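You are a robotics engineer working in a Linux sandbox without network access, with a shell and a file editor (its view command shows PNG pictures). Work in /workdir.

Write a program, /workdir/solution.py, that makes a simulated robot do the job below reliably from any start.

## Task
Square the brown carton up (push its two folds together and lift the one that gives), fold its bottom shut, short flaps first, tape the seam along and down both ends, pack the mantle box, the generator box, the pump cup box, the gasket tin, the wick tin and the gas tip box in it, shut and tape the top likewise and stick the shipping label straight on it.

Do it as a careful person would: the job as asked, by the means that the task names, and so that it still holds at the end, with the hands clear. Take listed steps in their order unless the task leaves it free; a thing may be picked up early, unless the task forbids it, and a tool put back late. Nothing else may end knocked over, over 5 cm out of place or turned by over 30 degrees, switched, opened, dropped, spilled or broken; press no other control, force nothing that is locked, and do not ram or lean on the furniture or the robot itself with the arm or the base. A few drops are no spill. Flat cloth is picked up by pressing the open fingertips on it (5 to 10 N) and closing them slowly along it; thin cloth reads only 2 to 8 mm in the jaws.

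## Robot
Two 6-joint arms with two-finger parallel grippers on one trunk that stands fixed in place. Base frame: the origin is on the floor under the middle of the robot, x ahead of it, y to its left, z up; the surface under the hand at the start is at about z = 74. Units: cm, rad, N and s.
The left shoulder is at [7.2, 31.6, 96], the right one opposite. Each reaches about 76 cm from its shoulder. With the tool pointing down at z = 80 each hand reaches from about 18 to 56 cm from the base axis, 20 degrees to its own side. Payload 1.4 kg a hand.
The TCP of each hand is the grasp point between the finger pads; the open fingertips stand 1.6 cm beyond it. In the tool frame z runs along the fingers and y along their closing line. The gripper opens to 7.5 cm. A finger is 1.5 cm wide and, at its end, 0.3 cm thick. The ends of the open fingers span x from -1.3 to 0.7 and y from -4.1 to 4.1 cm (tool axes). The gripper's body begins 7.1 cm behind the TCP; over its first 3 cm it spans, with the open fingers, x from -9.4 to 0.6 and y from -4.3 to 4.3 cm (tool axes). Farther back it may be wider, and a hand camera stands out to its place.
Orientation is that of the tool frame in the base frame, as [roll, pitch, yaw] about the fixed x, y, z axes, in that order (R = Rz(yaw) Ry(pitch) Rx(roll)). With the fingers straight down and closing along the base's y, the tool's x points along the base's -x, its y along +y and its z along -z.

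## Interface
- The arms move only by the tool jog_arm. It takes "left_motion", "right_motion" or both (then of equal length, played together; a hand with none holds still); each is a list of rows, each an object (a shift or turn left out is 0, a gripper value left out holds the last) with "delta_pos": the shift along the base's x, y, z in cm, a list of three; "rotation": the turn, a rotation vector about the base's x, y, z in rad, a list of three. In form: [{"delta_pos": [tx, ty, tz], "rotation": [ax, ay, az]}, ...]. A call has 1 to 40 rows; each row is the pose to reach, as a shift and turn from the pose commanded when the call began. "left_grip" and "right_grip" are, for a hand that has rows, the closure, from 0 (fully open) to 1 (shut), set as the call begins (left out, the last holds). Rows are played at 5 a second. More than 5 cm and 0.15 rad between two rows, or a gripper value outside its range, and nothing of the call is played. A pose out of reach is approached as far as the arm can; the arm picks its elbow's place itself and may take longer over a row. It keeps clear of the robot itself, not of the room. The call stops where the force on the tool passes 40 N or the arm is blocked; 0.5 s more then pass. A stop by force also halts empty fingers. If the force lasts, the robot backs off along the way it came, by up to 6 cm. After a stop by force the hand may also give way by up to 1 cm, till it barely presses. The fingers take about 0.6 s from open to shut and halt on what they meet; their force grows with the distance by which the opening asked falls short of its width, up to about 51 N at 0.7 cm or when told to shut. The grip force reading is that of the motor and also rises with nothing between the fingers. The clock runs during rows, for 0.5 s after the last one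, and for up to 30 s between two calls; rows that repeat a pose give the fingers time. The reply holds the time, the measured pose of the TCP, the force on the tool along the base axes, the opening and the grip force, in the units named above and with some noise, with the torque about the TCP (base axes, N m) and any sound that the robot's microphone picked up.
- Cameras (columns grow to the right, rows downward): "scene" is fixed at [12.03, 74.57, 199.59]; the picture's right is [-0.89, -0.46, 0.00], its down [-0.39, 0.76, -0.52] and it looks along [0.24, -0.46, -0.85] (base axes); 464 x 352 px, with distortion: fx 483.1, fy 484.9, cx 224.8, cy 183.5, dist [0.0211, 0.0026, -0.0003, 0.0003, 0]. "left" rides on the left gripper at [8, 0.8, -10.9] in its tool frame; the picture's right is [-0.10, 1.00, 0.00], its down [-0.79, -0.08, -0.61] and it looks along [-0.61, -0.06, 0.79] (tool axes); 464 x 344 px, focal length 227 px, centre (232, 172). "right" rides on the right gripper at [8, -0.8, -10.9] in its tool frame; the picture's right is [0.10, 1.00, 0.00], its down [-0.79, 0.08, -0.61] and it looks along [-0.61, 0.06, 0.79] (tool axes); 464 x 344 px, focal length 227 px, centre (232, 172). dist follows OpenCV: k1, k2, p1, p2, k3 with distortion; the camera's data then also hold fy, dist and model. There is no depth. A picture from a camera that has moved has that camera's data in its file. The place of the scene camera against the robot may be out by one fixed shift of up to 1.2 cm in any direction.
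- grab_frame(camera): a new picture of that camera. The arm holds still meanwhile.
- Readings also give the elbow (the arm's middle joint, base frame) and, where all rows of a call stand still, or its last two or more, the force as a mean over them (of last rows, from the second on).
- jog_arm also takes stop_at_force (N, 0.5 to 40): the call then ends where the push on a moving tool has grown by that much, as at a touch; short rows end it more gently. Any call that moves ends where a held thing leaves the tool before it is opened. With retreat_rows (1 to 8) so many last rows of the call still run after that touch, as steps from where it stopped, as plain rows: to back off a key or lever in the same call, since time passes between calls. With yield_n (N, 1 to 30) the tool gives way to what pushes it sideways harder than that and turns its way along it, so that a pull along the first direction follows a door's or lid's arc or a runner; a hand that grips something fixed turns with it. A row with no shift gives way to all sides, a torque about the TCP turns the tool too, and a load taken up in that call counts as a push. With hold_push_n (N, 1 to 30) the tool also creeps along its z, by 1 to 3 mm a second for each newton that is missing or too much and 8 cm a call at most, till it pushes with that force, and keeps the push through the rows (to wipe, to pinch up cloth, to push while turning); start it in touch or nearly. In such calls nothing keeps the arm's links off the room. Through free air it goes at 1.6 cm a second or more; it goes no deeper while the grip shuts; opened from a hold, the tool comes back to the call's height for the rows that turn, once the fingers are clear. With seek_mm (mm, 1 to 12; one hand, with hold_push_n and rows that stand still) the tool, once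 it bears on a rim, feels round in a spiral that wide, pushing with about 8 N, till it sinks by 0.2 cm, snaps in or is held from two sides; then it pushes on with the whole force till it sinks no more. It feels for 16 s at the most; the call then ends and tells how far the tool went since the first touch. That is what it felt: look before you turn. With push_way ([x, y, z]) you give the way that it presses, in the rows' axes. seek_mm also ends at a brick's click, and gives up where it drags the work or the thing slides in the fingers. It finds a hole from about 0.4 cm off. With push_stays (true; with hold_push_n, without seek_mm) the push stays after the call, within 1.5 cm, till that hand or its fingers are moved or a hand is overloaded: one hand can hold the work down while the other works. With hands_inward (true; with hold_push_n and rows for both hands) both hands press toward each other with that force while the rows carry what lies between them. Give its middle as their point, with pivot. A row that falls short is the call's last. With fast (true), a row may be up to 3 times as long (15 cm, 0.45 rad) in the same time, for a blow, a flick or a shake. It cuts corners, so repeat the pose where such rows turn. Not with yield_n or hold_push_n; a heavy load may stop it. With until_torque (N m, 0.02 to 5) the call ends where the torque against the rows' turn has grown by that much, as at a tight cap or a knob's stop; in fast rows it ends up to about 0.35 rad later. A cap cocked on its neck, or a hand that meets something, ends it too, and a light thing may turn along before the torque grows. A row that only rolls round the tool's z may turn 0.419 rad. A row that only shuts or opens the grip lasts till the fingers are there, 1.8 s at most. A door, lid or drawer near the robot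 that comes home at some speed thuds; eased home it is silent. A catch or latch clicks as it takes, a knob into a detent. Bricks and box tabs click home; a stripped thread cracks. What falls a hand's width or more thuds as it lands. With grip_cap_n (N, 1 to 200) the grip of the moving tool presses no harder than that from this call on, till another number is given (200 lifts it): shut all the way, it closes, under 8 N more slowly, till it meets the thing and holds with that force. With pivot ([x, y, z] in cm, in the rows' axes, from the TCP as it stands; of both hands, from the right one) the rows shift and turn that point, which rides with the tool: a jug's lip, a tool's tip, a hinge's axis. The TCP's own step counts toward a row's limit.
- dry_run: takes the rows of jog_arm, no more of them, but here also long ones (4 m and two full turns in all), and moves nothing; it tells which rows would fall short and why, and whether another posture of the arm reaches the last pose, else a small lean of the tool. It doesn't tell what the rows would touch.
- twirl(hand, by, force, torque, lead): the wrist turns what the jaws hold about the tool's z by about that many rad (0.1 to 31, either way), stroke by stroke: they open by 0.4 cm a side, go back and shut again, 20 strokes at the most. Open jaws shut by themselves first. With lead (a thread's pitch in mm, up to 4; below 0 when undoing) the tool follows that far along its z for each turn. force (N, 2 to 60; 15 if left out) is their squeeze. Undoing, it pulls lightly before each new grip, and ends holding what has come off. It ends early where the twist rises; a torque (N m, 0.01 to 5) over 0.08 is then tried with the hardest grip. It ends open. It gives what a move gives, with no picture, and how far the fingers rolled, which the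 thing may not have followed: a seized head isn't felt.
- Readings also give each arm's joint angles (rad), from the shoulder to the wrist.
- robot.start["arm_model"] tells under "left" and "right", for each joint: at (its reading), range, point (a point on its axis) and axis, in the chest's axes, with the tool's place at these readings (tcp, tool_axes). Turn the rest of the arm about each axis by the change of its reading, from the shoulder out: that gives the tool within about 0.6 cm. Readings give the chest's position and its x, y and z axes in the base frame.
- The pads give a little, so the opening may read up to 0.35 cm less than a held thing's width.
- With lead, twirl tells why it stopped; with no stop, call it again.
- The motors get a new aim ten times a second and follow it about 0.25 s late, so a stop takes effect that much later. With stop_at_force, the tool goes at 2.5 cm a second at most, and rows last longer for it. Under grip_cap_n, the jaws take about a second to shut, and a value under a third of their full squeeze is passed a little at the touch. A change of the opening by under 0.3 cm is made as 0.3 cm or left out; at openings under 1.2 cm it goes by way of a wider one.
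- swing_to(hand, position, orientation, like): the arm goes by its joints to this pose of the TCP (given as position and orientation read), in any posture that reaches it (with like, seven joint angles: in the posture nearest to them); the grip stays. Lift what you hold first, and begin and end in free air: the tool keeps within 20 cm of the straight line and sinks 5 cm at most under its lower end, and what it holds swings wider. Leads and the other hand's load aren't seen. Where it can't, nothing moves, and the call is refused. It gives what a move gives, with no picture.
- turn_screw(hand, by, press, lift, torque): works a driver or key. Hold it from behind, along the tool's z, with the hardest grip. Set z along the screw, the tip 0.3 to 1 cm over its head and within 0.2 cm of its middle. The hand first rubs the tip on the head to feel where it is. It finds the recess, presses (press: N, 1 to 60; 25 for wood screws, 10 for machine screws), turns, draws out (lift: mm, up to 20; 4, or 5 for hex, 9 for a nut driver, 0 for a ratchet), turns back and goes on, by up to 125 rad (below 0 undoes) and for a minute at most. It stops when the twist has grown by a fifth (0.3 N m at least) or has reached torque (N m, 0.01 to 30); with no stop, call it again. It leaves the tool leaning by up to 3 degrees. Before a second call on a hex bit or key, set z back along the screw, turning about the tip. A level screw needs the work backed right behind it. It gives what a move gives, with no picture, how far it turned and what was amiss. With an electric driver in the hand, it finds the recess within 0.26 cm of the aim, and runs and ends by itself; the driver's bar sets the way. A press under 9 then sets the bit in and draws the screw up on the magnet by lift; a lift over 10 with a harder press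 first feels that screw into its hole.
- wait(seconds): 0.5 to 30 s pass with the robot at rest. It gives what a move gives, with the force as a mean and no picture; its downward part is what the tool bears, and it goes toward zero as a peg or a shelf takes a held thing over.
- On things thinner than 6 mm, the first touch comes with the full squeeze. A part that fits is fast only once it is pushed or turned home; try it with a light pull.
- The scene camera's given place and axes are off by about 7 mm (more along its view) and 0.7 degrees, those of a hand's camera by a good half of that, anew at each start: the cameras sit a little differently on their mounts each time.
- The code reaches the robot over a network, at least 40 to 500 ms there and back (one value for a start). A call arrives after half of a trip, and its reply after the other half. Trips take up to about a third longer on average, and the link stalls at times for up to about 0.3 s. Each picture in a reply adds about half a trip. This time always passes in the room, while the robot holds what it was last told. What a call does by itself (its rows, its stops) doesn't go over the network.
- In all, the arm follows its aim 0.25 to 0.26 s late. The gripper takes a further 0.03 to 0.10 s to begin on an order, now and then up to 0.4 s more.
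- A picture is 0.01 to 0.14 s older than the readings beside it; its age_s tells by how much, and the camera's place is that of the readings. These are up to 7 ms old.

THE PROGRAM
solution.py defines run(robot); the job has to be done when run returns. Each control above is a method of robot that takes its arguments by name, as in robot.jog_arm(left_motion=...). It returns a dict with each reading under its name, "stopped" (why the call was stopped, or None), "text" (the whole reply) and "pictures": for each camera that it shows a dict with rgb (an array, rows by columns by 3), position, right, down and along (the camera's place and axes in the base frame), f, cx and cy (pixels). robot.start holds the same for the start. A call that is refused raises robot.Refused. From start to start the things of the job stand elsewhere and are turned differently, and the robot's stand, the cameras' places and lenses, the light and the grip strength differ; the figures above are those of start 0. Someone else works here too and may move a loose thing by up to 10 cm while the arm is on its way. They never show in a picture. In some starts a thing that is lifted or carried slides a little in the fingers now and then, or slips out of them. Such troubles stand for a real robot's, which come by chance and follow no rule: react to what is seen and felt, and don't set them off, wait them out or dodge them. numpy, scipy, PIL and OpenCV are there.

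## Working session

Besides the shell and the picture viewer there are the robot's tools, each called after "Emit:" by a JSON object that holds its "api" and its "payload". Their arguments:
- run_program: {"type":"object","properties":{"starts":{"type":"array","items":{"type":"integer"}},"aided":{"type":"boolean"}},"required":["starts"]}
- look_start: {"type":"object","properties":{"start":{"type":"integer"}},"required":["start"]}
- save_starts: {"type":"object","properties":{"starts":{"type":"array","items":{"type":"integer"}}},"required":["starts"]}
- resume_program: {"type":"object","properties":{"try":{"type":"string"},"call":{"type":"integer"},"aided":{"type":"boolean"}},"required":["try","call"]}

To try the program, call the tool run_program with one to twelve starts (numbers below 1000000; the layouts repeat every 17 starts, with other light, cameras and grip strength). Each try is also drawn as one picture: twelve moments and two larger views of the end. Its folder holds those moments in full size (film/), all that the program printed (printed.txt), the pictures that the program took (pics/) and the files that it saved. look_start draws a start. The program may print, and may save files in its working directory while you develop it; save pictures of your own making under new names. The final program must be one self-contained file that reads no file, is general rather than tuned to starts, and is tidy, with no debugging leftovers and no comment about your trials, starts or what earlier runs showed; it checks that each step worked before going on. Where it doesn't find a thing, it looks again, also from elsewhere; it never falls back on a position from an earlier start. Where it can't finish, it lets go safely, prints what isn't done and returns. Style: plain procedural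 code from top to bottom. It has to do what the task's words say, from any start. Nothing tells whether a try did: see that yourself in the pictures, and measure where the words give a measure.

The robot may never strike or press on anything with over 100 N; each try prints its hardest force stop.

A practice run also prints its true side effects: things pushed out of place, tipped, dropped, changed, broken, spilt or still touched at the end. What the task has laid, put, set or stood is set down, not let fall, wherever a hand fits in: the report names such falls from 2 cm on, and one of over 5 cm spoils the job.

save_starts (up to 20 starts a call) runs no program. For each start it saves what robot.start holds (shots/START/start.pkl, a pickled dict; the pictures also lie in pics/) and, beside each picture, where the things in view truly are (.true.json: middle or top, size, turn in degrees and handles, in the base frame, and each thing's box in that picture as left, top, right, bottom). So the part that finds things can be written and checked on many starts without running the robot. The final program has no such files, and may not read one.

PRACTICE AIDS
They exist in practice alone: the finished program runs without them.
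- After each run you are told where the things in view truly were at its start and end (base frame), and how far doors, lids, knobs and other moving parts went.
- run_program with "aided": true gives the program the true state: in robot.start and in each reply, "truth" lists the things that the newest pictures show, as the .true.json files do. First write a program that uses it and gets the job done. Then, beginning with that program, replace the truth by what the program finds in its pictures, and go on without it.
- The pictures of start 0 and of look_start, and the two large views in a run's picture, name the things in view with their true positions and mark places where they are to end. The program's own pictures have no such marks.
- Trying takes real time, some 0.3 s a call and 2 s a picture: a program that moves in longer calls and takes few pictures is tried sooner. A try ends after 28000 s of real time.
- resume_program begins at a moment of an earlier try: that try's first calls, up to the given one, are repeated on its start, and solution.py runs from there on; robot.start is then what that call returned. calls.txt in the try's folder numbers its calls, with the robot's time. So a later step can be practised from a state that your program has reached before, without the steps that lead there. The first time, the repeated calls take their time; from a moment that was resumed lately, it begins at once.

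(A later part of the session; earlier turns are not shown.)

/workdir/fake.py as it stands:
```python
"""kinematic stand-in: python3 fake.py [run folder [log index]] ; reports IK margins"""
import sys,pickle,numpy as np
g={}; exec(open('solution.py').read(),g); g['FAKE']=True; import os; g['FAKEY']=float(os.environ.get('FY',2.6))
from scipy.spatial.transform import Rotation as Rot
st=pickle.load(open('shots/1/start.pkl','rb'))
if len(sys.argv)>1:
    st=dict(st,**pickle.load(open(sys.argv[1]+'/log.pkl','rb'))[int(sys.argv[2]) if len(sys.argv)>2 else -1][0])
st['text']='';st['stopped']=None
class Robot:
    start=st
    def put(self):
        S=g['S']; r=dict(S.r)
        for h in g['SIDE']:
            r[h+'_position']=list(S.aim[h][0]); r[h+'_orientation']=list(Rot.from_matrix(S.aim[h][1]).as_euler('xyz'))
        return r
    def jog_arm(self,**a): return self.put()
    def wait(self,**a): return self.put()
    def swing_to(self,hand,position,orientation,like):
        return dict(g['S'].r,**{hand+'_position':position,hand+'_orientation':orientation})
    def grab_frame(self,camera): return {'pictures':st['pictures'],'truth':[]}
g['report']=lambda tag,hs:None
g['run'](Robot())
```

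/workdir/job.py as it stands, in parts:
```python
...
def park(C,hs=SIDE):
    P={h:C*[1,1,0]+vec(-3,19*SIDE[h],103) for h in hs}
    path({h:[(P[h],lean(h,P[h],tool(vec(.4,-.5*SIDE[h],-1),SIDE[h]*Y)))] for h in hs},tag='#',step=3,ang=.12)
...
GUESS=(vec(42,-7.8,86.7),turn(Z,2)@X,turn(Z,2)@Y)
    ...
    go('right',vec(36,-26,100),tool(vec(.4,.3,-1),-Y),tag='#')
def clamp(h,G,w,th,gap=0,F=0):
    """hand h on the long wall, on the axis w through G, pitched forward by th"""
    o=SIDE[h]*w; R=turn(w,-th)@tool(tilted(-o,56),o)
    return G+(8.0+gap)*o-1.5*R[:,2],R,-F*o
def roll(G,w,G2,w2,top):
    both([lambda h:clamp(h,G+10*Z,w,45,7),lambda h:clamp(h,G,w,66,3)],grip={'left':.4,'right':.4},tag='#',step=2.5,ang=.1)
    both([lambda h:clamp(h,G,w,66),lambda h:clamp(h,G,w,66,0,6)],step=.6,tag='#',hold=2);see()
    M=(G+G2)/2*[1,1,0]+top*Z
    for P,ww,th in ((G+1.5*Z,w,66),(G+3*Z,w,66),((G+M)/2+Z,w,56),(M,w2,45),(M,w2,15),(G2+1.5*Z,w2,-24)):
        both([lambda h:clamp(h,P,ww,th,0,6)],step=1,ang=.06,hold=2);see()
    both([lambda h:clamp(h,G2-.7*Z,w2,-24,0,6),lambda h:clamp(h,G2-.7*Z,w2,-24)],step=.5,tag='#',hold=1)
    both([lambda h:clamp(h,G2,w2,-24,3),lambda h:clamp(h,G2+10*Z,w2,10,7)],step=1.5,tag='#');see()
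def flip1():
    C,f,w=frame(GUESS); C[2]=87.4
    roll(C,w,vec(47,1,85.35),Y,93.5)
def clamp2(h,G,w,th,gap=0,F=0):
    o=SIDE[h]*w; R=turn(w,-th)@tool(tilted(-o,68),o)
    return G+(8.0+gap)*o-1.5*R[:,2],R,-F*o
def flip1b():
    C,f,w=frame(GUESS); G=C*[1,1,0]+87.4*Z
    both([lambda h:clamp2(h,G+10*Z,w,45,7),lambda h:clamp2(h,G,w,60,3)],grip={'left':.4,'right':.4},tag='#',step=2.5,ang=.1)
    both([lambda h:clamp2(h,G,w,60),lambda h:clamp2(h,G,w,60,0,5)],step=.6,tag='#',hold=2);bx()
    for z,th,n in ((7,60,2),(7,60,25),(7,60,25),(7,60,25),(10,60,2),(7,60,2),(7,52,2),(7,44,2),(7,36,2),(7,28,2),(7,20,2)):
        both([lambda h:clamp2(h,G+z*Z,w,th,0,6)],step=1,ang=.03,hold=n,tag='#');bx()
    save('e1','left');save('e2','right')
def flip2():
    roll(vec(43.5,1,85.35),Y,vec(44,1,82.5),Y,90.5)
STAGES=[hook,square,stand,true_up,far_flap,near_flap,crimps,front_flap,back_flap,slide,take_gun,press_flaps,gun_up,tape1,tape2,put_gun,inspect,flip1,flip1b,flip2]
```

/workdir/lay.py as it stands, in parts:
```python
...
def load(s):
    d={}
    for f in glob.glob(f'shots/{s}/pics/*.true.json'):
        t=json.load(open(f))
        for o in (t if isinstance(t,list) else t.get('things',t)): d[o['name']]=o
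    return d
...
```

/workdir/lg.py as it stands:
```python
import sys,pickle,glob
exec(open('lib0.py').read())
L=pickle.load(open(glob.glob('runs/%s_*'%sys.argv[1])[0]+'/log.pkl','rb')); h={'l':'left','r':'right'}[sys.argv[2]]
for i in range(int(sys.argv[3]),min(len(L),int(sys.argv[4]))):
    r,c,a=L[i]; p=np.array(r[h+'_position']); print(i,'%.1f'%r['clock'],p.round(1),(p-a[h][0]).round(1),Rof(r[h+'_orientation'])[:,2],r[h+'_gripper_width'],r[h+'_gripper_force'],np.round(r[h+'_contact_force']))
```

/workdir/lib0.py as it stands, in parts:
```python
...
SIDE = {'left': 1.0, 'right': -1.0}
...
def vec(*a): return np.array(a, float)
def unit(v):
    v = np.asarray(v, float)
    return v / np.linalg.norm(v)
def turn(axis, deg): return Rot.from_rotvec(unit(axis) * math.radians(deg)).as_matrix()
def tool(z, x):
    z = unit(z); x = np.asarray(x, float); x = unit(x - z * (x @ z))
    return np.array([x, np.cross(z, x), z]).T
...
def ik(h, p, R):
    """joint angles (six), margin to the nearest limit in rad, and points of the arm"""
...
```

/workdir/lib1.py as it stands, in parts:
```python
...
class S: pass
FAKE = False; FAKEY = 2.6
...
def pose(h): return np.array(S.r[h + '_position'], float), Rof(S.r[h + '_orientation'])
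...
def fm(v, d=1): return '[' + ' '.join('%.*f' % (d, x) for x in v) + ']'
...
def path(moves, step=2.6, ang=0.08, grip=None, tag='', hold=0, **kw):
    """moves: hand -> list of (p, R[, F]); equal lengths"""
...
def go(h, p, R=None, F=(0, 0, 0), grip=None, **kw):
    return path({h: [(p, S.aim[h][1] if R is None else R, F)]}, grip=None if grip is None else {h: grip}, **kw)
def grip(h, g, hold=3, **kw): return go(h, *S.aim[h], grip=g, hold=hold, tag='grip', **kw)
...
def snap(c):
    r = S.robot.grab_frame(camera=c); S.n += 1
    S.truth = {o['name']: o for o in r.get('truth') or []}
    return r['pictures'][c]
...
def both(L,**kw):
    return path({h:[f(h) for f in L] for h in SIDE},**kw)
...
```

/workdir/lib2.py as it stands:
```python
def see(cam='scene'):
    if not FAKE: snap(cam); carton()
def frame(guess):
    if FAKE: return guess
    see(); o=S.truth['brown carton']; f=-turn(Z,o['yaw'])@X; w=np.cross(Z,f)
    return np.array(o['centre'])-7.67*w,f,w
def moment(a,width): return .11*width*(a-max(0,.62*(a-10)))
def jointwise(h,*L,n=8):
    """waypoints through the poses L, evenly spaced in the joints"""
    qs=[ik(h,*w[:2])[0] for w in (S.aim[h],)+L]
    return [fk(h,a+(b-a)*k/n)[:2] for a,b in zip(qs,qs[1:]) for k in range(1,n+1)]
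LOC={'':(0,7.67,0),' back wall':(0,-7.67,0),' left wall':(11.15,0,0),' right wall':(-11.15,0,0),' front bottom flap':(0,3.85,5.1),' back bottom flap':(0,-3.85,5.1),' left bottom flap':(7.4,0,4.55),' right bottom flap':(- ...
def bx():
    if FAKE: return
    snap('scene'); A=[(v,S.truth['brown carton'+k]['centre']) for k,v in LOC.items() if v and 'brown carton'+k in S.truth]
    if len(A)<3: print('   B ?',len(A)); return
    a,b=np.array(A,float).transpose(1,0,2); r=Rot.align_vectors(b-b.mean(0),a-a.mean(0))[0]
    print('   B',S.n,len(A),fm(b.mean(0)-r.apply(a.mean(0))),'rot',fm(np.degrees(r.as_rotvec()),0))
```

```bash
cd /workdir; python3 - <<'E'
import cv2,glob,numpy as np
f=sorted(glob.glob('runs/089_start1/pics/*scene.png'))[-4:-1]
a=np.hstack([cv2.resize(cv2.imread(x)[20:220,200:380],None,fx=2.7,fy=2.7,interpolation=cv2.INTER_CUBIC) for x in f])
b=np.hstack([cv2.resize(cv2.imread('runs/089_start1/e%d.png'%i),(a.shape[1]//2,540)) for i in (1,2)])
cv2.imwrite('v/a.png',np.vstack([a,b]))
E
python3 lg.py 089 l 30 60 | tail -7;python3 lg.py 089 r 30 60 | tail -7;  python3 lg.py 089 l 0 30 | tail -7;python3 lg.py 089 r 0 30 | tail -7
```

```text
6 463.2 [42.3  5.6 97.5] [-0.3 -0.5 -0.2] [ 0.27 -0.94 -0.18] 4.54 0.1 [-0.  7. -2.]
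7 465.3 [42.3  5.5 94.1] [-0.3 -0.6 -0.6] [ 0.27 -0.94 -0.19] 4.54 0.7 [0. 5. 3.]
8 467.8 [42.5  5.5 94.7] [-0.1 -0.6 -0.1] [ 0.24 -0.95 -0.22] 4.54 0.2 [-0.  5. -4.]
9 470.3 [42.6  5.5 95.1] [-0.1 -0.6  0.3] [ 0.21 -0.94 -0.25] 4.54 0.1 [-0.  5. -2.]
10 472.8 [42.5  5.5 94.8] [-0.2 -0.6 -0. ] [ 0.17 -0.94 -0.29] 4.54 0.1 [-4.  6. -0.]
11 475.2 [42.6  5.6 94.6] [-0.2 -0.6 -0.3] [ 0.13 -0.94 -0.32] 4.54 0.5 [-4.  5. -1.]
12 477.7 [42.7  5.5 94.9] [-0.1 -0.6 -0. ] [ 0.08 -0.94 -0.34] 4.54 0.1 [-5.  5. -1.]
6 463.2 [ 42.1 -12.8  97.4] [ 0.1 -0.1 -0.3] [ 0.36  0.91 -0.2 ] 4.48 0.4 [-0. -6. -4.]
7 465.3 [ 42.  -12.8  93.9] [ 0.1 -0.2 -0.8] [ 0.36  0.91 -0.21] 4.48 0.5 [ 0. -7.  2.]
8 467.8 [ 42.2 -12.8  94.3] [ 0.3 -0.2 -0.5] [ 0.34  0.91 -0.25] 4.48 0.7 [-0. -3. -4.]
9 470.3 [ 42.2 -12.8  94.4] [ 0.1 -0.2 -0.4] [ 0.3   0.91 -0.29] 4.49 0.0 [-1. -3. -3.]
10 472.8 [ 42.4 -12.8  94.5] [ 0.3 -0.1 -0.4] [ 0.26  0.91 -0.31] 4.48 0.0 [-3. -3. -2.]
11 475.2 [ 42.4 -12.8  94.4] [ 0.3 -0.1 -0.5] [ 0.21  0.91 -0.35] 4.48 0.0 [-4. -5. -2.]
12 477.7 [ 42.5 -12.8  94.4] [ 0.3 -0.2 -0.6] [ 0.17  0.91 -0.37] 4.48 0.1 [-4. -3. -1.]
```

View /workdir/v/a.png

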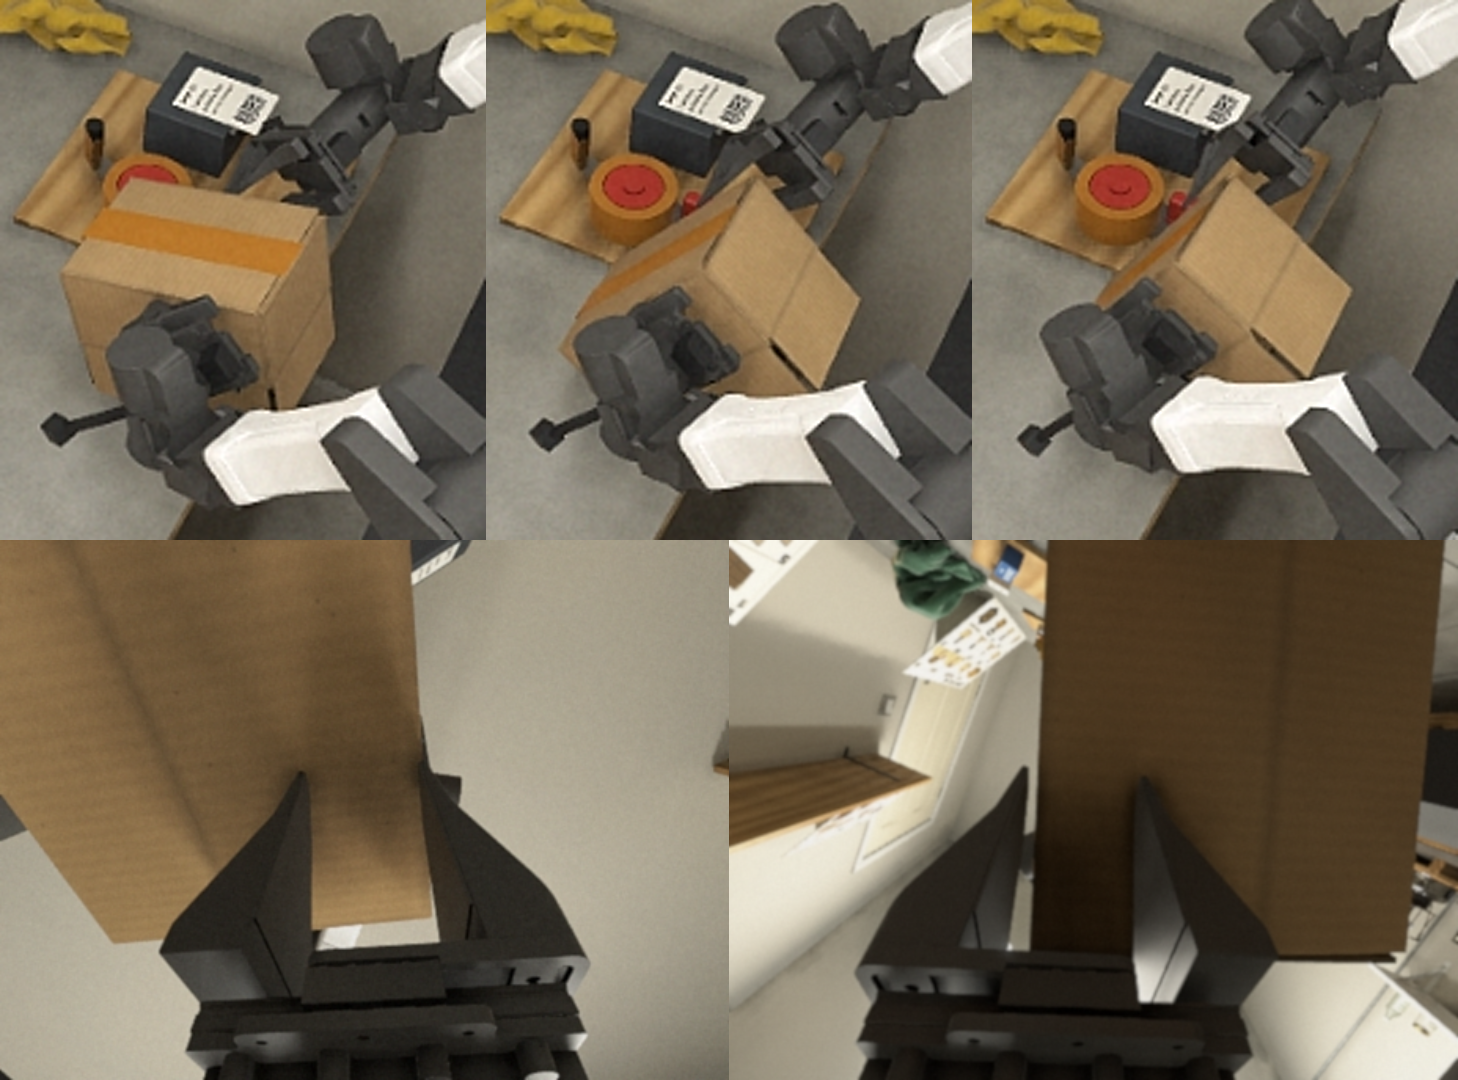

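```bash
cd /workdir
cat > an13.py <<'E'
exec(open('lib0.py').read())
def tilted(d,deg): return d*math.sin(math.radians(deg))-Z*math.cos(math.radians(deg))
for h in SIDE:
 for yaw in (0,15):
  for P in (vec(38,7.7,86),vec(38,7.7,90),vec(42,7.7,90),vec(38,15,90),vec(44,7.7,90),vec(41,7.7,90.5),vec(47,7.7,90.5)):
    s=''; P=P*[1,SIDE[h],1]; f=turn(Z,-SIDE[h]*yaw)@X; w=np.cross(Z,f)
    for th in range(-30,101,10):
        q,m,J=ik(h,P,turn(w,-th)@tool(-Z,-f)); b=J[3][0]-24+(J[3][2]-84)*1.5
        s+=' %5.2f%s'%(m,'b' if b<0 else ' ')
    if h=='left': print(yaw,P,s)
E
python3 an13.py
```

```text
0 [38.   7.7 86. ]  -0.40  -0.01   0.25   0.47   0.69   0.90   1.07   0.90   0.75   0.61   0.49   0.29  -0.27  -0.77 
0 [38.   7.7 90. ]  -0.52  -0.16   0.11   0.33   0.54   0.75   0.96   0.99   0.83   0.67   0.53   0.42  -0.08  -0.63 
0 [42.   7.7 90. ]  -0.51  -0.40  -0.10   0.22   0.47   0.71   0.94   1.11   0.94   0.77   0.63   0.50  -0.01  -0.48 
0 [38. 15. 90.]  -0.28  -0.03   0.20   0.41   0.62   0.83   0.97   0.79   0.62   0.46   0.31   0.19  -0.26  -0.83 
0 [44.   7.7 90. ]  -0.61  -0.39  -0.28   0.14   0.43   0.68   0.93   1.15   1.00   0.83   0.69   0.51   0.03  -0.42 
0 [41.   7.7 90.5]  -0.52  -0.41  -0.05   0.23   0.47   0.70   0.93   1.09   0.92   0.76   0.61   0.50   0.00  -0.50 
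0 [47.   7.7 90.5]  -0.89  -0.64  -0.35  -0.16   0.30   0.60   0.88   1.15   1.07   0.94   0.79   0.55   0.11  -0.31 
15 [38.   7.7 86. ]  -0.47  -0.10   0.20   0.46   0.71   0.95   1.02   0.83   0.65   0.49   0.37   0.09  -0.40  -0.81 
15 [38.   7.7 90. ]  -0.54  -0.28   0.06   0.32   0.56   0.80   1.05   0.91   0.73   0.56   0.41   0.30  -0.17  -0.65 
15 [42.   7.7 90. ]  -0.55  -0.42  -0.21   0.20   0.49   0.76   1.02   1.04   0.85   0.67   0.52   0.37  -0.08  -0.51 
15 [38. 15. 90.]  -0.36  -0.07   0.17   0.40   0.63   0.86   0.94   0.74   0.56   0.39   0.23   0.11  -0.36  -0.91 
15 [44.   7.7 90. ]  -0.72  -0.45  -0.29   0.11   0.44   0.73   1.00   1.12   0.91   0.73   0.58   0.39  -0.04  -0.44 
15 [41.   7.7 90.5]  -0.54  -0.43  -0.13   0.22   0.49   0.75   1.01   1.02   0.83   0.65   0.50   0.39  -0.08  -0.52 
15 [47.   7.7 90.5]  -1.00  -0.72  -0.41  -0.16   0.30   0.65   0.95   1.24   1.03   0.85   0.69   0.46   0.05  -0.33 
```

```bash
cd /workdir; cat lay.py | head -12; cat > an14.py <<'E'
exec(open('lib0.py').read())
import json,glob
N=['mantle box','generator box','pump cup box','gasket tin','wick tin','gas tip box']
for s in range(17):
    T={}
    for f in glob.glob('shots/%d/pics/*.true.json'%s):
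        d=json.load(open(f)); d=d if isinstance(d,list) else d.get('things',d)
        for o in d: T[o['name']]=o
    line='%2d'%s
    for n in N:
        if n not in T: line+=' |   ?  '; continue
        o=T[n]; c=np.array(o['centre']); r=np.hypot(c[0]-6,c[1]-30); best=None
        yaws=range(0,360,10) if 'tin' in n else (0,180) if n in N[:2] else (0,90,180,270)
        for a in yaws:
            f=turn(Z,o['yaw']+a)@X; w=np.cross(Z,f)
            for al in range(-40,46,5):
                for be in range(-40,41,5):
                    cost=abs(al)*(1 if al>0 else 1.5)+3*abs(be)
                    if best and cost>=best[0]: continue
                    R=turn(f,be)@turn(w,-al)@tool(-Z,-f)
                    if min(ik('left',c+.5*Z,R)[1],ik('left',c+4*Z,R)[1])>.1: best=(cost,al,be)
        line+=' | r%2.0f %3d %3d'%(r,*(best[1:] if best else (99,99)))
    print(line)
print(o)
E
python3 an14.py
```

```text
import json,glob,numpy as np,cv2,math
def load(s):
    d={}
    for f in glob.glob(f'shots/{s}/pics/*.true.json'):
        t=json.load(open(f))
        for o in (t if isinstance(t,list) else t.get('things',t)): d[o['name']]=o
    return d
if __name__=='__main__':
  tiles=[]
  for s in range(17):
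    d=load(s); im=np.full((215,390,3),255,np.uint8); k=2.7
    P=lambda p:(int(195-p[1]*k),int(215-(p[0]-5)*k))
 0 | r51  10   0 | r55  20   0 | r40   0   0 | r52   0   0 | r42   0   0 | r45   0   0
 1 | r39   0   0 | r58  -5  10 | r45   0   0 | r47   0   0 | r53   0   0 | r63  45   0
 2 | r51  10   0 | r56  25   0 | r41   0   0 | r53   0   0 | r43   0   0 | r46   0   0
 3 | r47   0   0 | r29   0   0 | r44   0   0 | r38   0   0 | r34   0   0 | r23   0   0
 4 | r41   0   0 | r43   0   0 | r31   0   0 | r42   0   0 | r31   0   0 | r33   0   0
 5 | r30   0   0 | r45   0   0 | r22   0   0 | r37   0   0 | r30   0   0 | r40   0   0
 6 | r52   0   0 | r32   0   0 | r50   0   0 | r43   0   0 | r40   0   0 | r29   0   0
 7 | r51  10   0 | r41   0   0 | r43   0   0 | r45   0   0 | r36   0   0 | r30   0   0
 8 | r24   0   0 | r43   0   0 | r32   0   0 | r33   0   0 | r39   0   0 | r48   0   0
 9 | r49   5   0 | r40   0   0 | r41   0   0 | r45   0   0 | r35   0   0 | r30   0   0
10 | r53  15   0 | r47   0   0 | r44   0   0 | r49   0   0 | r39   0   0 | r36   0   0
11 | r49   5   0 | r48   5   0 | r39   0   0 | r48   0   0 | r37   0   0 | r37   0   0
12 | r56 -10  -5 | r38   0   0 | r61  40   0 | r47   0   0 | r53   0   0 | r46   0   0
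13 | r56  25   0 | r51  10   0 | r47   0   0 | r53  -5   0 | r43   0   0 | r40   0   0
14 | r48   0   0 | r35   0   0 | r55  25   0 | r40   0   0 | r49   0   0 | r45   0   0
15 | r46   0   0 | r51  10   0 | r35   0   0 | r48   0   0 | r38   0   0 | r42   0   0
16 | r51   0   0 | r29   0   0 | r51   0   0 | r40   0   0 | r41   0   0 | r30   0   0
{'name': 'gas tip box', 'centre': [34.5, 20.3, 76.5], 'size': [4.2, 3.6, 2.6], 'yaw': -91.0, 'tilt': 0, 'foot_top_z': [75.2, 77.8], 'box': [209, 67, 244, 102]}
```

```bash
cd /workdir; python3 - <<'E'
s=open('lib2.py').read()
s=s[:s.index('LOC=')]+'''LOC={'':(0,7.67,0),' back wall':(0,-7.67,0),' left wall':(11.15,0,0),' right wall':(-11.15,0,0),' front bottom flap':(0,3.85,5.1),' back bottom flap':(0,-3.85,5.1),' left bottom flap':(7.4,0,4.55),' right bottom flap':(-7.4,0,4.6),' inside':None}
def bx(guess=None):
    if FAKE: return guess
    snap('scene'); A=[(v,S.truth['brown carton'+k]['centre']) for k,v in LOC.items() if v and 'brown carton'+k in S.truth]
    if len(A)<3: print('   B ?',len(A)); return guess
    a,b=np.array(A,float).transpose(1,0,2); r=Rot.align_vectors(b-b.mean(0),a-a.mean(0))[0]; C=b.mean(0)-r.apply(a.mean(0))
    print('   B',S.n,len(A),fm(C),'rot',fm(np.degrees(r.as_rotvec()),0)); return C,r.as_matrix()
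'''
open('lib2.py','w').write(s)
s=open('job.py').read()
i=s.index('def clamp('); j=s.index('STAGES=')
s=s[:i]+'''def clamp(h,G,w,th,gap=0,F=0):
    """hand h on the long wall, on the axis w through G, pitched forward by th"""
    o=SIDE[h]*w; R=turn(w,-th)@tool(tilted(-o,62),o)
    return G+(8.0+gap)*o-1.5*R[:,2],R,-F*o
def flip1():
    C,f,w=frame(GUESS); G=C*[1,1,0]-6*f+86.2*Z; y=1
    both([lambda h:clamp(h,G+10*Z,w,35,7),lambda h:clamp(h,G,w,45,3)],grip={'left':1,'right':1},tag='#',step=2.5,ang=.1)
    both([lambda h:clamp(h,G,w,45),lambda h:clamp(h,G,w,45,0,5)],step=.6,tag='#',hold=2)
    for x,z,th in ((38,92,30),(39,96.5,0),(44,94.3,-10),(48.5,90.6,-15)):
        both([lambda h:clamp(h,vec(x,y,z),Y,th,0,5)],step=.7,ang=.05,tag='#',hold=1);bx()
    G=vec(48.5,y,90.6)
    both([lambda h:clamp(h,G,Y,-15),lambda h:clamp(h,G,Y,-15,3),lambda h:clamp(h,G+6*Z,Y,10,9)],step=1,tag='#');park(vec(40,y,0))
def flip2():
    C,M=bx((vec(48,1,85.35),turn(Y,90))); f,w=unit(M[:,2]*[1,1,0]),unit(M[:,1]*[1,1,0])
    P=C*[1,1,0]-10.4*f+7.67*w+85.6*Z; R=turn(w,-80)@tool(-Z,-f)
    path({'right':[(vec(30,-28,102),tool(vec(.3,0,-1),-X))],'left':[(P-6*f+8*Z+3*w,turn(w,25)@R)]},tag='#',grip={'left':.45})
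    path({'left':[(P-5*f+Z,R),(P,R)]},step=1,tag='#',hold=2); grip('left',1,hold=5)
    E=vec(42.5,8.67,89.8)
    def at(p,th): return p,turn(Y,-th)@tool(-Z,-X)
    path({'left':[(P+3*Z,R),at(vec(38,8.67,92),55),at(vec(40,8.67,94),25),at(E+2.5*Z,-3)]},step=1,ang=.05,tag='#',hold=1);bx()
    go('left',*at(E-.5*Z,-5),step=.5,hold=1);bx(); grip('left',.6)
    go('left',*at(E+7*Z,15),tag='#');bx()
'''+s[j:].replace('flip1b,','')
open('job.py','w').write(s)
E
python3 mk.py runs/084_start1 inspect
```

```text
-- flip1 197
MARGIN -0.26 right # 197 [36.2 -24.3 96.8] [-0.29 -0.01 2.17 1.05 0.40 -2.32]
-- flip2 205
MARGIN 0.04 left # 208 [42.5 8.7 92.3] [0.47 0.87 0.82 1.50 1.55 0.47]
MARGIN 0.05 left  209 [42.5 8.7 91.8] [0.47 0.88 0.83 1.49 1.54 0.47]
resume call 197
```

```bash
cd /workdir; sed -i 's/R=turn(w,-th)@tool(tilted(-o,62),o)/R=turn(w,-th)@tool(tilted(-o,62),o-.35*X)/; s/E=vec(42.5,8.67,89.8)/E=vec(41.5,8.67,89.8)/' job.py; python3 mk.py runs/084_start1 inspect
```

```text
-- flip1 197
CLOSE 1.8 pair 44 call 198 row 7/10 [34.9 -0.4 87.9] [35.1 -16.2 87.4]
CLOSE 1.9 pair 44 call 202 row 8/10 [48.4 8.8 91.7] [48.6 -6.9 91.7]
-- flip2 205
resume call 197
```

Emit:
{"api": "resume_program", "payload": {"try": "runs/084_start1", "call": 197, "aided": true}}

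```text
start 1: the program ran to its end; ended at 451 s after 24 calls; force stops 0; side effects: none; picture: runs/090_start1/film.png
truly, at the start (base frame, cm): brown carton middle [51.4, 10.1, 74.2], turned -88.0 degrees; mantle box middle [43.4, 39.2, 76.7], turned 67.0 degrees; brown carton inside top [46.9, 9.9, 81.8], turned -88.0 degrees; generator box middle [63.7, 32.1, 76.4], turned 68.0 degrees; pump cup box middle [47.1, 49.1, 76.6], turned 72.0 degrees; gasket tin middle [53.0, 35.1, 76.4], turned 67.0 degrees; wick tin middle [56.9, 45.4, 76.8], turned 72.0 degrees; gas tip box middle [67.6, 42.4, 76.5], turned 72.0 degrees; shipping label middle [54.4, -39.9, 82.7], turned -89.0 degrees; brown carton back bottom flap middle [43.0, -5.2, 75.1], turned to 0.0 degrees (shut 90.0, open 0.0); brown carton front bottom flap middle [42.5, 9.8, 74.2], turned to 0.0 degrees (shut 90.0, open 0.0); brown carton left bottom flap middle [42.8, 13.3, 74.8], turned to 0.0 degrees (shut 90.0, open 0.0); brown carton back wall middle [51.9, -4.9, 75.1], turned to 178.0 degrees (shut 90.0, open 0.0); brown carton left wall middle [51.3, 13.6, 74.8], turned to 2.0 degrees (shut 90.0, open 0.0); brown carton back top flap middle [60.7, -4.7, 75.1], turned to 0.0 degrees (shut 90.0, open 0.0); red tape gun middle [53.5, -24.4, 78.1], turned 1.0 degrees
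truly, at the end (base frame, cm): brown carton middle [54.1, 3.8, 86.6], turned 166.0 degrees; mantle box middle [43.4, 39.2, 76.7], turned 67.0 degrees; brown carton inside top [52.2, -3.7, 91.1], turned 166.0 degrees; generator box middle [63.7, 32.1, 76.4], turned 68.0 degrees; pump cup box middle [47.1, 49.1, 76.6], turned 72.0 degrees; gasket tin middle [53.0, 35.1, 76.4], turned 67.0 degrees; wick tin middle [56.9, 45.4, 76.8], turned 72.0 degrees; gas tip box middle [67.6, 42.4, 76.5], turned 72.0 degrees; shipping label middle [54.4, -39.9, 82.7], turned -89.0 degrees; brown carton right bottom flap middle [45.0, -1.8, 91.2], turned to 91.6 degrees (shut 90.0, open 0.0); brown carton right wall middle [41.3, -0.9, 86.6], turned to 89.5 degrees (shut 90.0, open 0.0); brown carton front bottom flap middle [53.1, 0.1, 91.7], turned to 90.4 degrees (shut 90.0, open 0.0); brown carton back bottom flap middle [51.1, -7.4, 91.7], turned to 90.2 degrees (shut 90.0, open 0.0); brown carton right top flap middle [41.3, -0.9, 78.2], turned to 0.8 degrees (shut 90.0, open 0.0); brown carton front top flap middle [54.1, 3.8, 77.8], turned to -1.1 degrees (shut 90.0, open 0.0); brown carton back wall middle [50.1, -11.1, 86.6], turned to 90.5 degrees (shut 90.0, open 0.0)
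truly, parts that move: brown carton back bottom flap turns from 90 (shut) to 0 (open) degrees: 0 at the start, 0 to 90.3 on the way, 90.2 at the end; brown carton front bottom flap turns from 90 (shut) to 0 (open) degrees: 0 at the start, 0 to 90.5 on the way, 90.4 at the end; brown carton left bottom flap turns from 90 (shut) to 0 (open) degrees: 0 at the start, 0 to 94.4 on the way, 94.2 at the end; brown carton back wall turns from 90 (shut) to 0 (open) degrees: 178 at the start, 90.5 to 178 on the way, 90.5 at the end; brown carton left wall turns from 90 (shut) to 0 (open) degrees: 2 at the start, 2 to 2 on the way, 2 at the end; brown carton back top flap turns from 90 (shut) to 0 (open) degrees: 0 at the start, -0.9 to 1.1 on the way, 1.1 at the end; brown carton right bottom flap turns from 90 (shut) to 0 (open) degrees: 92.5 at the start, 91.6 to 92.5 on the way, 91.6 at the end; brown carton right wall turns from 90 (shut) to 0 (open) degrees: 89.5 at the start, 89.5 to 89.5 on the way, 89.5 at the end
-- flip1 197
   T 198 bbf=90 rbf=92 fbf=90 lbf=94 | carton [43.0 0.2 86.6] y179 t90
   B 202 7 [42.5 0.4 86.6] rot [-0 0 -6]
   B 204 6 [42.6 0.3 86.6] rot [-0 -0 -7]
   B 206 6 [42.6 0.3 86.6] rot [-0 -0 -7]
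   B 208 6 [42.8 0.4 86.6] rot [0 0 -6]
-- flip2 210
   B 211 7 [43.0 1.2 86.6] rot [0 0 -4]
213 # l p[27.8 11.2 90.4] e[-5.5 1.7 4.8] a[1 15 -0] F[0 0 3] w4.14  left hand out of reach, approached as far as the arm can: row 4 (row 4: the arm would meet the robot's body; short by 0.7 cm and 0.035 rad)
214 grip l p[27.8 11.2 90.4] e[0.0 0.0 -0.0] a[0 0 0] F[1 0 1] w0.00  
215 # l p[27.8 11.2 90.4] e[-13.7 2.6 -1.9] a[-3 -68 -3] F[-0 0 2] w0.00  left hand out of reach, approached as far as the arm can: row 1 (row 1: the arm would meet the robot's body; short by 1.2 cm and 0.052 rad)
   B 216 6 [43.1 1.2 86.6] rot [0 -0 -4]
217  l p[40.6 8.8 90.8] e[-0.9 0.2 1.5] a[-0 1 -1] F[-7 2 5] w0.00  
   B 218 6 [51.7 -2.5 86.6] rot [-0 0 -16]
219 grip l p[40.8 9.0 90.7] e[-0.7 0.3 1.4] a[-0 1 -1] F[-6 3 5] w3.00  
   B 221 6 [52.1 -3.7 86.6] rot [-0 0 -15]
```

```bash
cd /workdir; python3 lg.py 090 l 0 7; python3 lg.py 090 r 0 7;  python3 - <<'E'
import cv2,glob,numpy as np
f=sorted(glob.glob('runs/090_start1/pics/*scene.png'))[1:4]
a=np.hstack([cv2.resize(cv2.imread(x)[20:220,200:380],None,fx=2.7,fy=2.7,interpolation=cv2.INTER_CUBIC) for x in f])
cv2.imwrite('v/a.png',a)
E
```

```text
0 406.8 [36.5  4.8 86.4] [-0.1 -0.2 -0.3] [ 0.31 -0.89 -0.33] 0.0 39.6 [0. 0. 4.]
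1 409.8 [36.6  1.7 86.4] [ 0.1 -0.3 -0.3] [ 0.31 -0.89 -0.33] 0.0 39.7 [-3.  8.  0.]
2 413.7 [37.3  8.9 93.3] [-0.3 -1.4  0.7] [ 0.2  -0.91 -0.37] 0.0 38.7 [-2. -2. -2.]
3 417.2 [38.8  8.9 97.6] [-0.2 -1.4  0.4] [-0.02 -0.9  -0.43] 0.0 39.2 [-3.  1. -1.]
4 420.1 [44.   8.7 95.5] [-0.2 -1.6  0.5] [-0.09 -0.9  -0.43] 0.0 38.9 [-8. -2. -2.]
5 423.2 [48.3  8.3 92.5] [-0.4 -2.   1.2] [-0.14 -0.91 -0.4 ] 0.0 39.3 [-8. -2.  0.]
6 427.5 [48.5 19.  96.9] [ 0.1 -0.3 -0.4] [ 0.08 -0.88 -0.46] 0.0 39.5 [10.  4.  1.]
0 406.8 [ 36.3 -19.8  86.6] [ 0.2 -0.2 -0.1] [ 0.34  0.88 -0.33] 0.0 42.3 [-2. -1.  3.]
1 409.8 [ 36.3 -16.8  86.4] [ 0.1 -0.2 -0.3] [ 0.35  0.88 -0.34] 0.0 41.8 [-0. -6.  1.]
2 413.7 [37.5 -7.3 93.3] [-0.1  1.1  0.7] [ 0.2   0.91 -0.37] 0.0 42.2 [-2. -1. -1.]
3 417.2 [38.8 -7.2 97.7] [-0.2  1.2  0.5] [-0.03  0.9  -0.43] 0.0 42.5 [-5.  1. -1.]
4 420.1 [43.9 -7.  95.5] [-0.2  1.3  0.5] [-0.1   0.9  -0.42] 0.0 42.1 [-6.  1. -0.]
5 423.2 [48.  -6.6 92.8] [-0.6  1.7  1.5] [-0.15  0.91 -0.39] 0.0 42.5 [-7.  1.  3.]
6 427.5 [ 48.6 -17.4  97.1] [ 0.2 -0.1 -0.2] [ 0.08  0.88 -0.46] 0.0 42.3 [ 6. -2.  0.]
```

View /workdir/v/a.png

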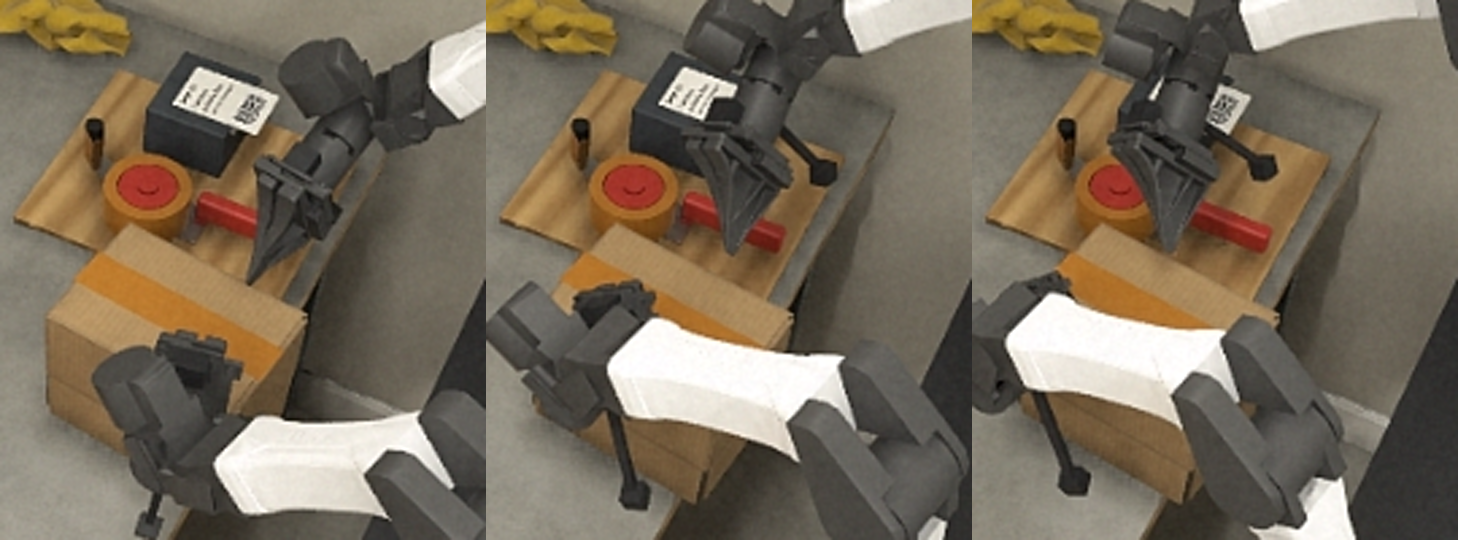

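```bash
cd /workdir; python3 - <<'E'
s=open('job.py').read()
s=s.replace("def flip2():","""def flip1b():
    C,f,w=frame(GUESS); G=C*[1,1,0]-6*f+86.2*Z; F=8
    both([lambda h:clamp(h,G+10*Z,w,35,7),lambda h:clamp(h,G,w,30,3)],grip={'left':1,'right':1},tag='#',step=2.5,ang=.1)
    both([lambda h:clamp(h,G,w,30),lambda h:clamp(h,G,w,30,0,F)],step=.6,tag='#',hold=2)
    for z in (1,2,3,4.5,6,7.5,9,10.5):
        both([lambda h:clamp(h,G+z*Z,w,30,0,F)],step=.5,ang=.05,tag='#',hold=1);print(*[fm(pose(h)[0]-S.aim[h][0]) for h in SIDE],end='');bx()
def flip2():""").replace("flip1,flip2]","flip1,flip1b,flip2]")
open('job.py','w').write(s)
E
python3 mk.py runs/085_start1 flip1 flip1b | tail -2
```

```text
[0.0 0.0 0.0] [0.0 0.0 0.0]CLOSE 0.7 pair 44 call 225 row 0/4 [34.7 -0.8 99.0] [35.2 -15.5 98.0]
resume call 216
```

Emit:
{"api": "resume_program", "payload": {"try": "runs/085_start1", "call": 216, "aided": true}}

```text
start 1: the program ran to its end; ended at 454 s after 19 calls; force stops 0; side effects: none; picture: runs/091_start1/film.png
truly, at the start (base frame, cm): brown carton middle [51.4, 10.1, 74.2], turned -88.0 degrees; mantle box middle [43.4, 39.2, 76.7], turned 67.0 degrees; brown carton inside top [46.9, 9.9, 81.8], turned -88.0 degrees; generator box middle [63.7, 32.1, 76.4], turned 68.0 degrees; pump cup box middle [47.1, 49.1, 76.6], turned 72.0 degrees; gasket tin middle [53.0, 35.1, 76.4], turned 67.0 degrees; wick tin middle [56.9, 45.4, 76.8], turned 72.0 degrees; gas tip box middle [67.6, 42.4, 76.5], turned 72.0 degrees; shipping label middle [54.4, -39.9, 82.7], turned -89.0 degrees; brown carton back bottom flap middle [43.0, -5.2, 75.1], turned to 0.0 degrees (shut 90.0, open 0.0); brown carton front bottom flap middle [42.5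, 9.8, 74.2], turned to 0.0 degrees (shut 90.0, open 0.0); brown carton left bottom flap middle [42.8, 13.3, 74.8], turned to 0.0 degrees (shut 90.0, open 0.0); brown carton back wall middle [51.9, -4.9, 75.1], turned to 178.0 degrees (shut 90.0, open 0.0); brown carton left wall middle [51.3, 13.6, 74.8], turned to 2.0 degrees (shut 90.0, open 0.0); brown carton back top flap middle [60.7, -4.7, 75.1], turned to 0.0 degrees (shut 90.0, open 0.0); red tape gun middle [53.5, -24.4, 78.1], turned 1.0 degrees
truly, at the end (base frame, cm): brown carton middle [42.3, 5.5, 86.6], turned 177.0 degrees; mantle box middle [43.4, 39.2, 76.7], turned 67.0 degrees; brown carton inside top [42.0, -2.2, 91.1], turned 177.0 degrees; generator box middle [63.7, 32.1, 76.4], turned 68.0 degrees; pump cup box middle [47.1, 49.1, 76.6], turned 72.0 degrees; gasket tin middle [53.0, 35.1, 76.4], turned 67.0 degrees; wick tin middle [56.9, 45.4, 76.8], turned 72.0 degrees; gas tip box middle [67.6, 42.4, 76.5], turned 72.0 degrees; shipping label middle [54.4, -39.9, 82.7], turned -89.0 degrees; brown carton right bottom flap middle [34.6, -1.9, 91.2], turned to 91.2 degrees (shut 90.0, open 0.0); brown carton back bottom flap middle [41.7, -6.0, 91.7], turned to 90.3 degrees (shut 90.0, open 0.0); brown carton front bottom flap middle [42.1, 1.7, 91.7], turned to 90.4 degrees (shut 90.0, open 0.0); brown carton back wall middle [41.5, -9.8, 86.6], turned to 90.5 degrees (shut 90.0, open 0.0); brown carton right wall middle [30.7, -1.7, 86.6], turned to 89.5 degrees (shut 90.0, open 0.0); brown carton left bottom flap middle [49.3, -2.5, 91.1], turned to 94.0 degrees (shut 90.0, open 0.0); brown carton right top flap middle [30.8, -1.6, 78.2], turned to 0.7 degrees (shut 90.0, open 0.0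)
truly, parts that move: brown carton back bottom flap turns from 90 (shut) to 0 (open) degrees: 0 at the start, 0 to 90.4 on the way, 90.3 at the end; brown carton front bottom flap turns from 90 (shut) to 0 (open) degrees: 0 at the start, 0 to 90.4 on the way, 90.4 at the end; brown carton left bottom flap turns from 90 (shut) to 0 (open) degrees: 0 at the start, 0 to 94 on the way, 94 at the end; brown carton back wall turns from 90 (shut) to 0 (open) degrees: 178 at the start, 90.5 to 178 on the way, 90.5 at the end; brown carton left wall turns from 90 (shut) to 0 (open) degrees: 2 at the start, 2 to 89.5 on the way, 89.5 at the end; brown carton back top flap turns from 90 (shut) to 0 (open) degrees: 0 at the start, 0 to 4.7 on the way, 4.1 at the end; brown carton right bottom flap turns from 90 (shut) to 0 (open) degrees: 91.6 at the start, 91.2 to 91.6 on the way, 91.2 at the end; brown carton right wall turns from 90 (shut) to 0 (open) degrees: 89.5 at the start, 89.5 to 89.5 on the way, 89.5 at the end
-- flip1b 216
   T 217 bbf=90 lbf=94 lw=90 fbf=90 rbf=92 btf=5 | carton [43.0 4.4 86.6] y178 t90
[0.1 -0.3 0.0] [0.4 -0.1 0.1]   B 221 6 [42.4 -3.2 86.7] rot [1 0 0]
[0.0 -0.3 -0.1] [0.6 -0.0 0.2]   B 223 6 [42.3 -3.2 86.6] rot [-0 0 1]
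[-0.0 -0.3 -0.2] [0.5 -0.0 0.2]   B 225 6 [42.3 -3.2 86.6] rot [0 -0 1]
[-0.4 -1.9 1.4] [-0.3 1.4 1.0]   B 227 7 [41.9 -2.2 86.6] rot [0 0 -3]
[-0.5 -2.0 1.2] [-0.4 1.6 1.1]   B 229 7 [41.9 -2.2 86.6] rot [0 0 -3]
[-0.7 -2.1 1.2] [-0.5 1.6 1.2]   B 231 7 [41.9 -2.2 86.6] rot [0 0 -3]
[-0.7 -2.1 1.2] [-0.5 1.7 1.1]   B 233 7 [41.9 -2.2 86.6] rot [0 0 -3]
[-0.7 -2.1 1.1] [-0.6 1.6 1.1]   B 235 7 [41.9 -2.2 86.6] rot [0 0 -3]
```

```bash
cd /workdir; python3 - <<'E'
s=open('job.py').read()
i=s.index('def flip1b'); j=s.index('def flip2')
s=s[:i]+"""def flip1b():
    C,f,w=frame(GUESS)
    def cl(h,G,gap,F,ln,mix):
        o=SIDE[h]*w; R=turn(w,-30)@tool(tilted(-o,ln),o-mix*X)
        return G+(8.0+gap)*o-1.5*R[:,2],R,-F*o
    G=C*[1,1,0]+85.5*Z
    both([lambda h:cl(h,G+10*Z,7,0,62,0)],tag='#',step=2.5,ang=.1)
    for b,g,ln,mix in ((0,1,62,0),(0,.4,62,0),(0,.4,62,.35),(0,.85,62,0),(-6,.4,62,0),(-6,1,62,0),(0,1,50,0),(0,.4,50,0)):
        P=G+b*f
        both([lambda h:cl(h,P,2.5,0,ln,mix)],grip={'left':g,'right':g},tag='#',step=1.5,ang=.1,hold=2)
        both([lambda h:cl(h,P,0,0,ln,mix),lambda h:cl(h,P,0,6,ln,mix),lambda h:cl(h,P+2*Z,0,6,ln,mix)],step=.6,tag='#',hold=1)
        print(b,g,ln,mix,*[fm(pose(h)[0]-S.aim[h][0]) for h in SIDE],end='');bx()
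        both([lambda h:cl(h,P,0,6,ln,mix),lambda h:cl(h,P,0,0,ln,mix),lambda h:cl(h,P,2.5,0,ln,mix)],step=.6,tag='#')
"""+s[j:]
open('job.py','w').write(s)
E
python3 mk.py runs/085_start1 flip1 flip1b | tail -1
```

```text
resume call 216
```

Emit:
{"api": "resume_program", "payload": {"try": "runs/085_start1", "call": 216, "aided": true}}

```text
start 1: the program ran to its end; ended at 510 s after 34 calls; force stops 0; side effects: none; picture: runs/092_start1/film.png
truly, at the start (base frame, cm): brown carton middle [51.4, 10.1, 74.2], turned -88.0 degrees; mantle box middle [43.4, 39.2, 76.7], turned 67.0 degrees; brown carton inside top [46.9, 9.9, 81.8], turned -88.0 degrees; generator box middle [63.7, 32.1, 76.4], turned 68.0 degrees; pump cup box middle [47.1, 49.1, 76.6], turned 72.0 degrees; gasket tin middle [53.0, 35.1, 76.4], turned 67.0 degrees; wick tin middle [56.9, 45.4, 76.8], turned 72.0 degrees; gas tip box middle [67.6, 42.4, 76.5], turned 72.0 degrees; shipping label middle [54.4, -39.9, 82.7], turned -89.0 degrees; brown carton back bottom flap middle [43.0, -5.2, 75.1], turned to 0.0 degrees (shut 90.0, open 0.0); brown carton front bottom flap middle [42.5, 9.8, 74.2], turned to 0.0 degrees (shut 90.0, open 0.0); brown carton left bottom flap middle [42.8, 13.3, 74.8], turned to 0.0 degrees (shut 90.0, open 0.0); brown carton back wall middle [51.9, -4.9, 75.1], turned to 178.0 degrees (shut 90.0, open 0.0); brown carton left wall middle [51.3, 13.6, 74.8], turned to 2.0 degrees (shut 90.0, open 0.0); brown carton back top flap middle [60.7, -4.7, 75.1], turned to 0.0 degrees (shut 90.0, open 0.0); red tape gun middle [53.5, -24.4, 78.1], turned 1.0 degrees
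truly, at the end (base frame, cm): brown carton middle [43.1, 4.1, 86.6], turned 178.0 degrees; mantle box middle [43.4, 39.2, 76.7], turned 67.0 degrees; brown carton inside top [42.8, -3.6, 91.1], turned 178.0 degrees; generator box middle [63.7, 32.1, 76.4], turned 68.0 degrees; pump cup box middle [47.1, 49.1, 76.6], turned 72.0 degrees; gasket tin middle [53.0, 35.1, 76.4], turned 67.0 degrees; wick tin middle [56.9, 45.4, 76.8], turned 72.0 degrees; gas tip box middle [67.6, 42.4, 76.5], turned 72.0 degrees; shipping label middle [54.4, -39.9, 82.7], turned -89.0 degrees; brown carton back wall middle [42.4, -11.3, 86.6], turned to 90.5 degrees (shut 90.0, open 0.0); brown carton front bottom flap middle [43.0, 0.3, 91.7], turned to 90.3 degrees (shut 90.0, open 0.0); brown carton back bottom flap middle [42.5, -7.4, 91.7], turned to 90.0 degrees (shut 90.0, open 0.0); brown carton back top flap middle [42.4, -11.0, 77.8], turned to 3.8 degrees (shut 90.0, open 0.0); brown carton front top flap middle [43.1, 4.1, 77.8], turned to 0.4 degrees (shut 90.0, open 0.0); brown carton right bottom flap middle [35.4, -3.3, 91.3], turned to 90.0 degrees (shut 90.0, open 0.0); brown carton left bottom flap middle [50.1, -3.9, 91.1], turned to 93.9 degrees (shut 90.0, open 0.0)
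truly, parts that move: brown carton back bottom flap turns from 90 (shut) to 0 (open) degrees: 0 at the start, 0 to 90.4 on the way, 90 at the end; brown carton front bottom flap turns from 90 (shut) to 0 (open) degrees: 0 at the start, 0 to 90.4 on the way, 90.3 at the end; brown carton left bottom flap turns from 90 (shut) to 0 (open) degrees: 0 at the start, 0 to 94 on the way, 93.9 at the end; brown carton back wall turns from 90 (shut) to 0 (open) degrees: 178 at the start, 90.5 to 178 on the way, 90.5 at the end; brown carton left wall turns from 90 (shut) to 0 (open) degrees: 2 at the start, 2 to 89.5 on the way, 89.5 at the end; brown carton back top flap turns from 90 (shut) to 0 (open) degrees: 0 at the start, 0 to 4.7 on the way, 3.8 at the end; brown carton right bottom flap turns from 90 (shut) to 0 (open) degrees: 91.6 at the start, 90 to 91.6 on the way, 90 at the end; brown carton front top flap turns from 90 (shut) to 0 (open) degrees: 0.6 at the start, 0.4 to 0.6 on the way, 0.4 at the end
-- flip1b 216
   T 217 bbf=90 lbf=94 lw=90 fbf=90 rbf=92 btf=5 | carton [43.0 4.4 86.6] y178 t90
0 1 62 0 [0.2 -0.3 -0.1] [0.3 -0.0 0.1]   B 221 6 [42.5 -3.4 86.6] rot [0 0 -1]
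0 0.4 62 0 [0.2 -0.3 -0.2] [0.2 -0.1 -0.1]   B 225 6 [42.5 -3.5 86.7] rot [1 1 -2]
0 0.4 62 0.35 [0.0 0.1 -0.5] [0.8 -0.7 -0.4]   B 229 6 [42.4 -3.4 87.7] rot [-0 7 2]
0 0.85 62 0 [0.2 -0.3 -0.1] [0.3 -0.1 0.1]   B 233 6 [42.8 -3.5 86.7] rot [1 0 -2]
-6 0.4 62 0 [0.1 -0.1 -0.3] [0.2 -0.1 -0.1]   B 237 6 [43.0 -3.6 86.6] rot [0 0 -3]
-6 1 62 0 [0.2 -0.2 -0.2] [0.5 -0.1 0.1]   B 241 6 [42.7 -3.3 86.6] rot [0 0 -0]
0 1 50 0 [0.1 -0.1 -0.3] [0.5 -0.3 0.0]   B 245 6 [42.6 -3.6 86.7] rot [0 1 0]
0 0.4 50 0 [0.1 -0.1 -0.3] [0.2 -0.3 -0.2]   B 249 6 [42.7 -3.7 86.6] rot [0 0 -3]
```

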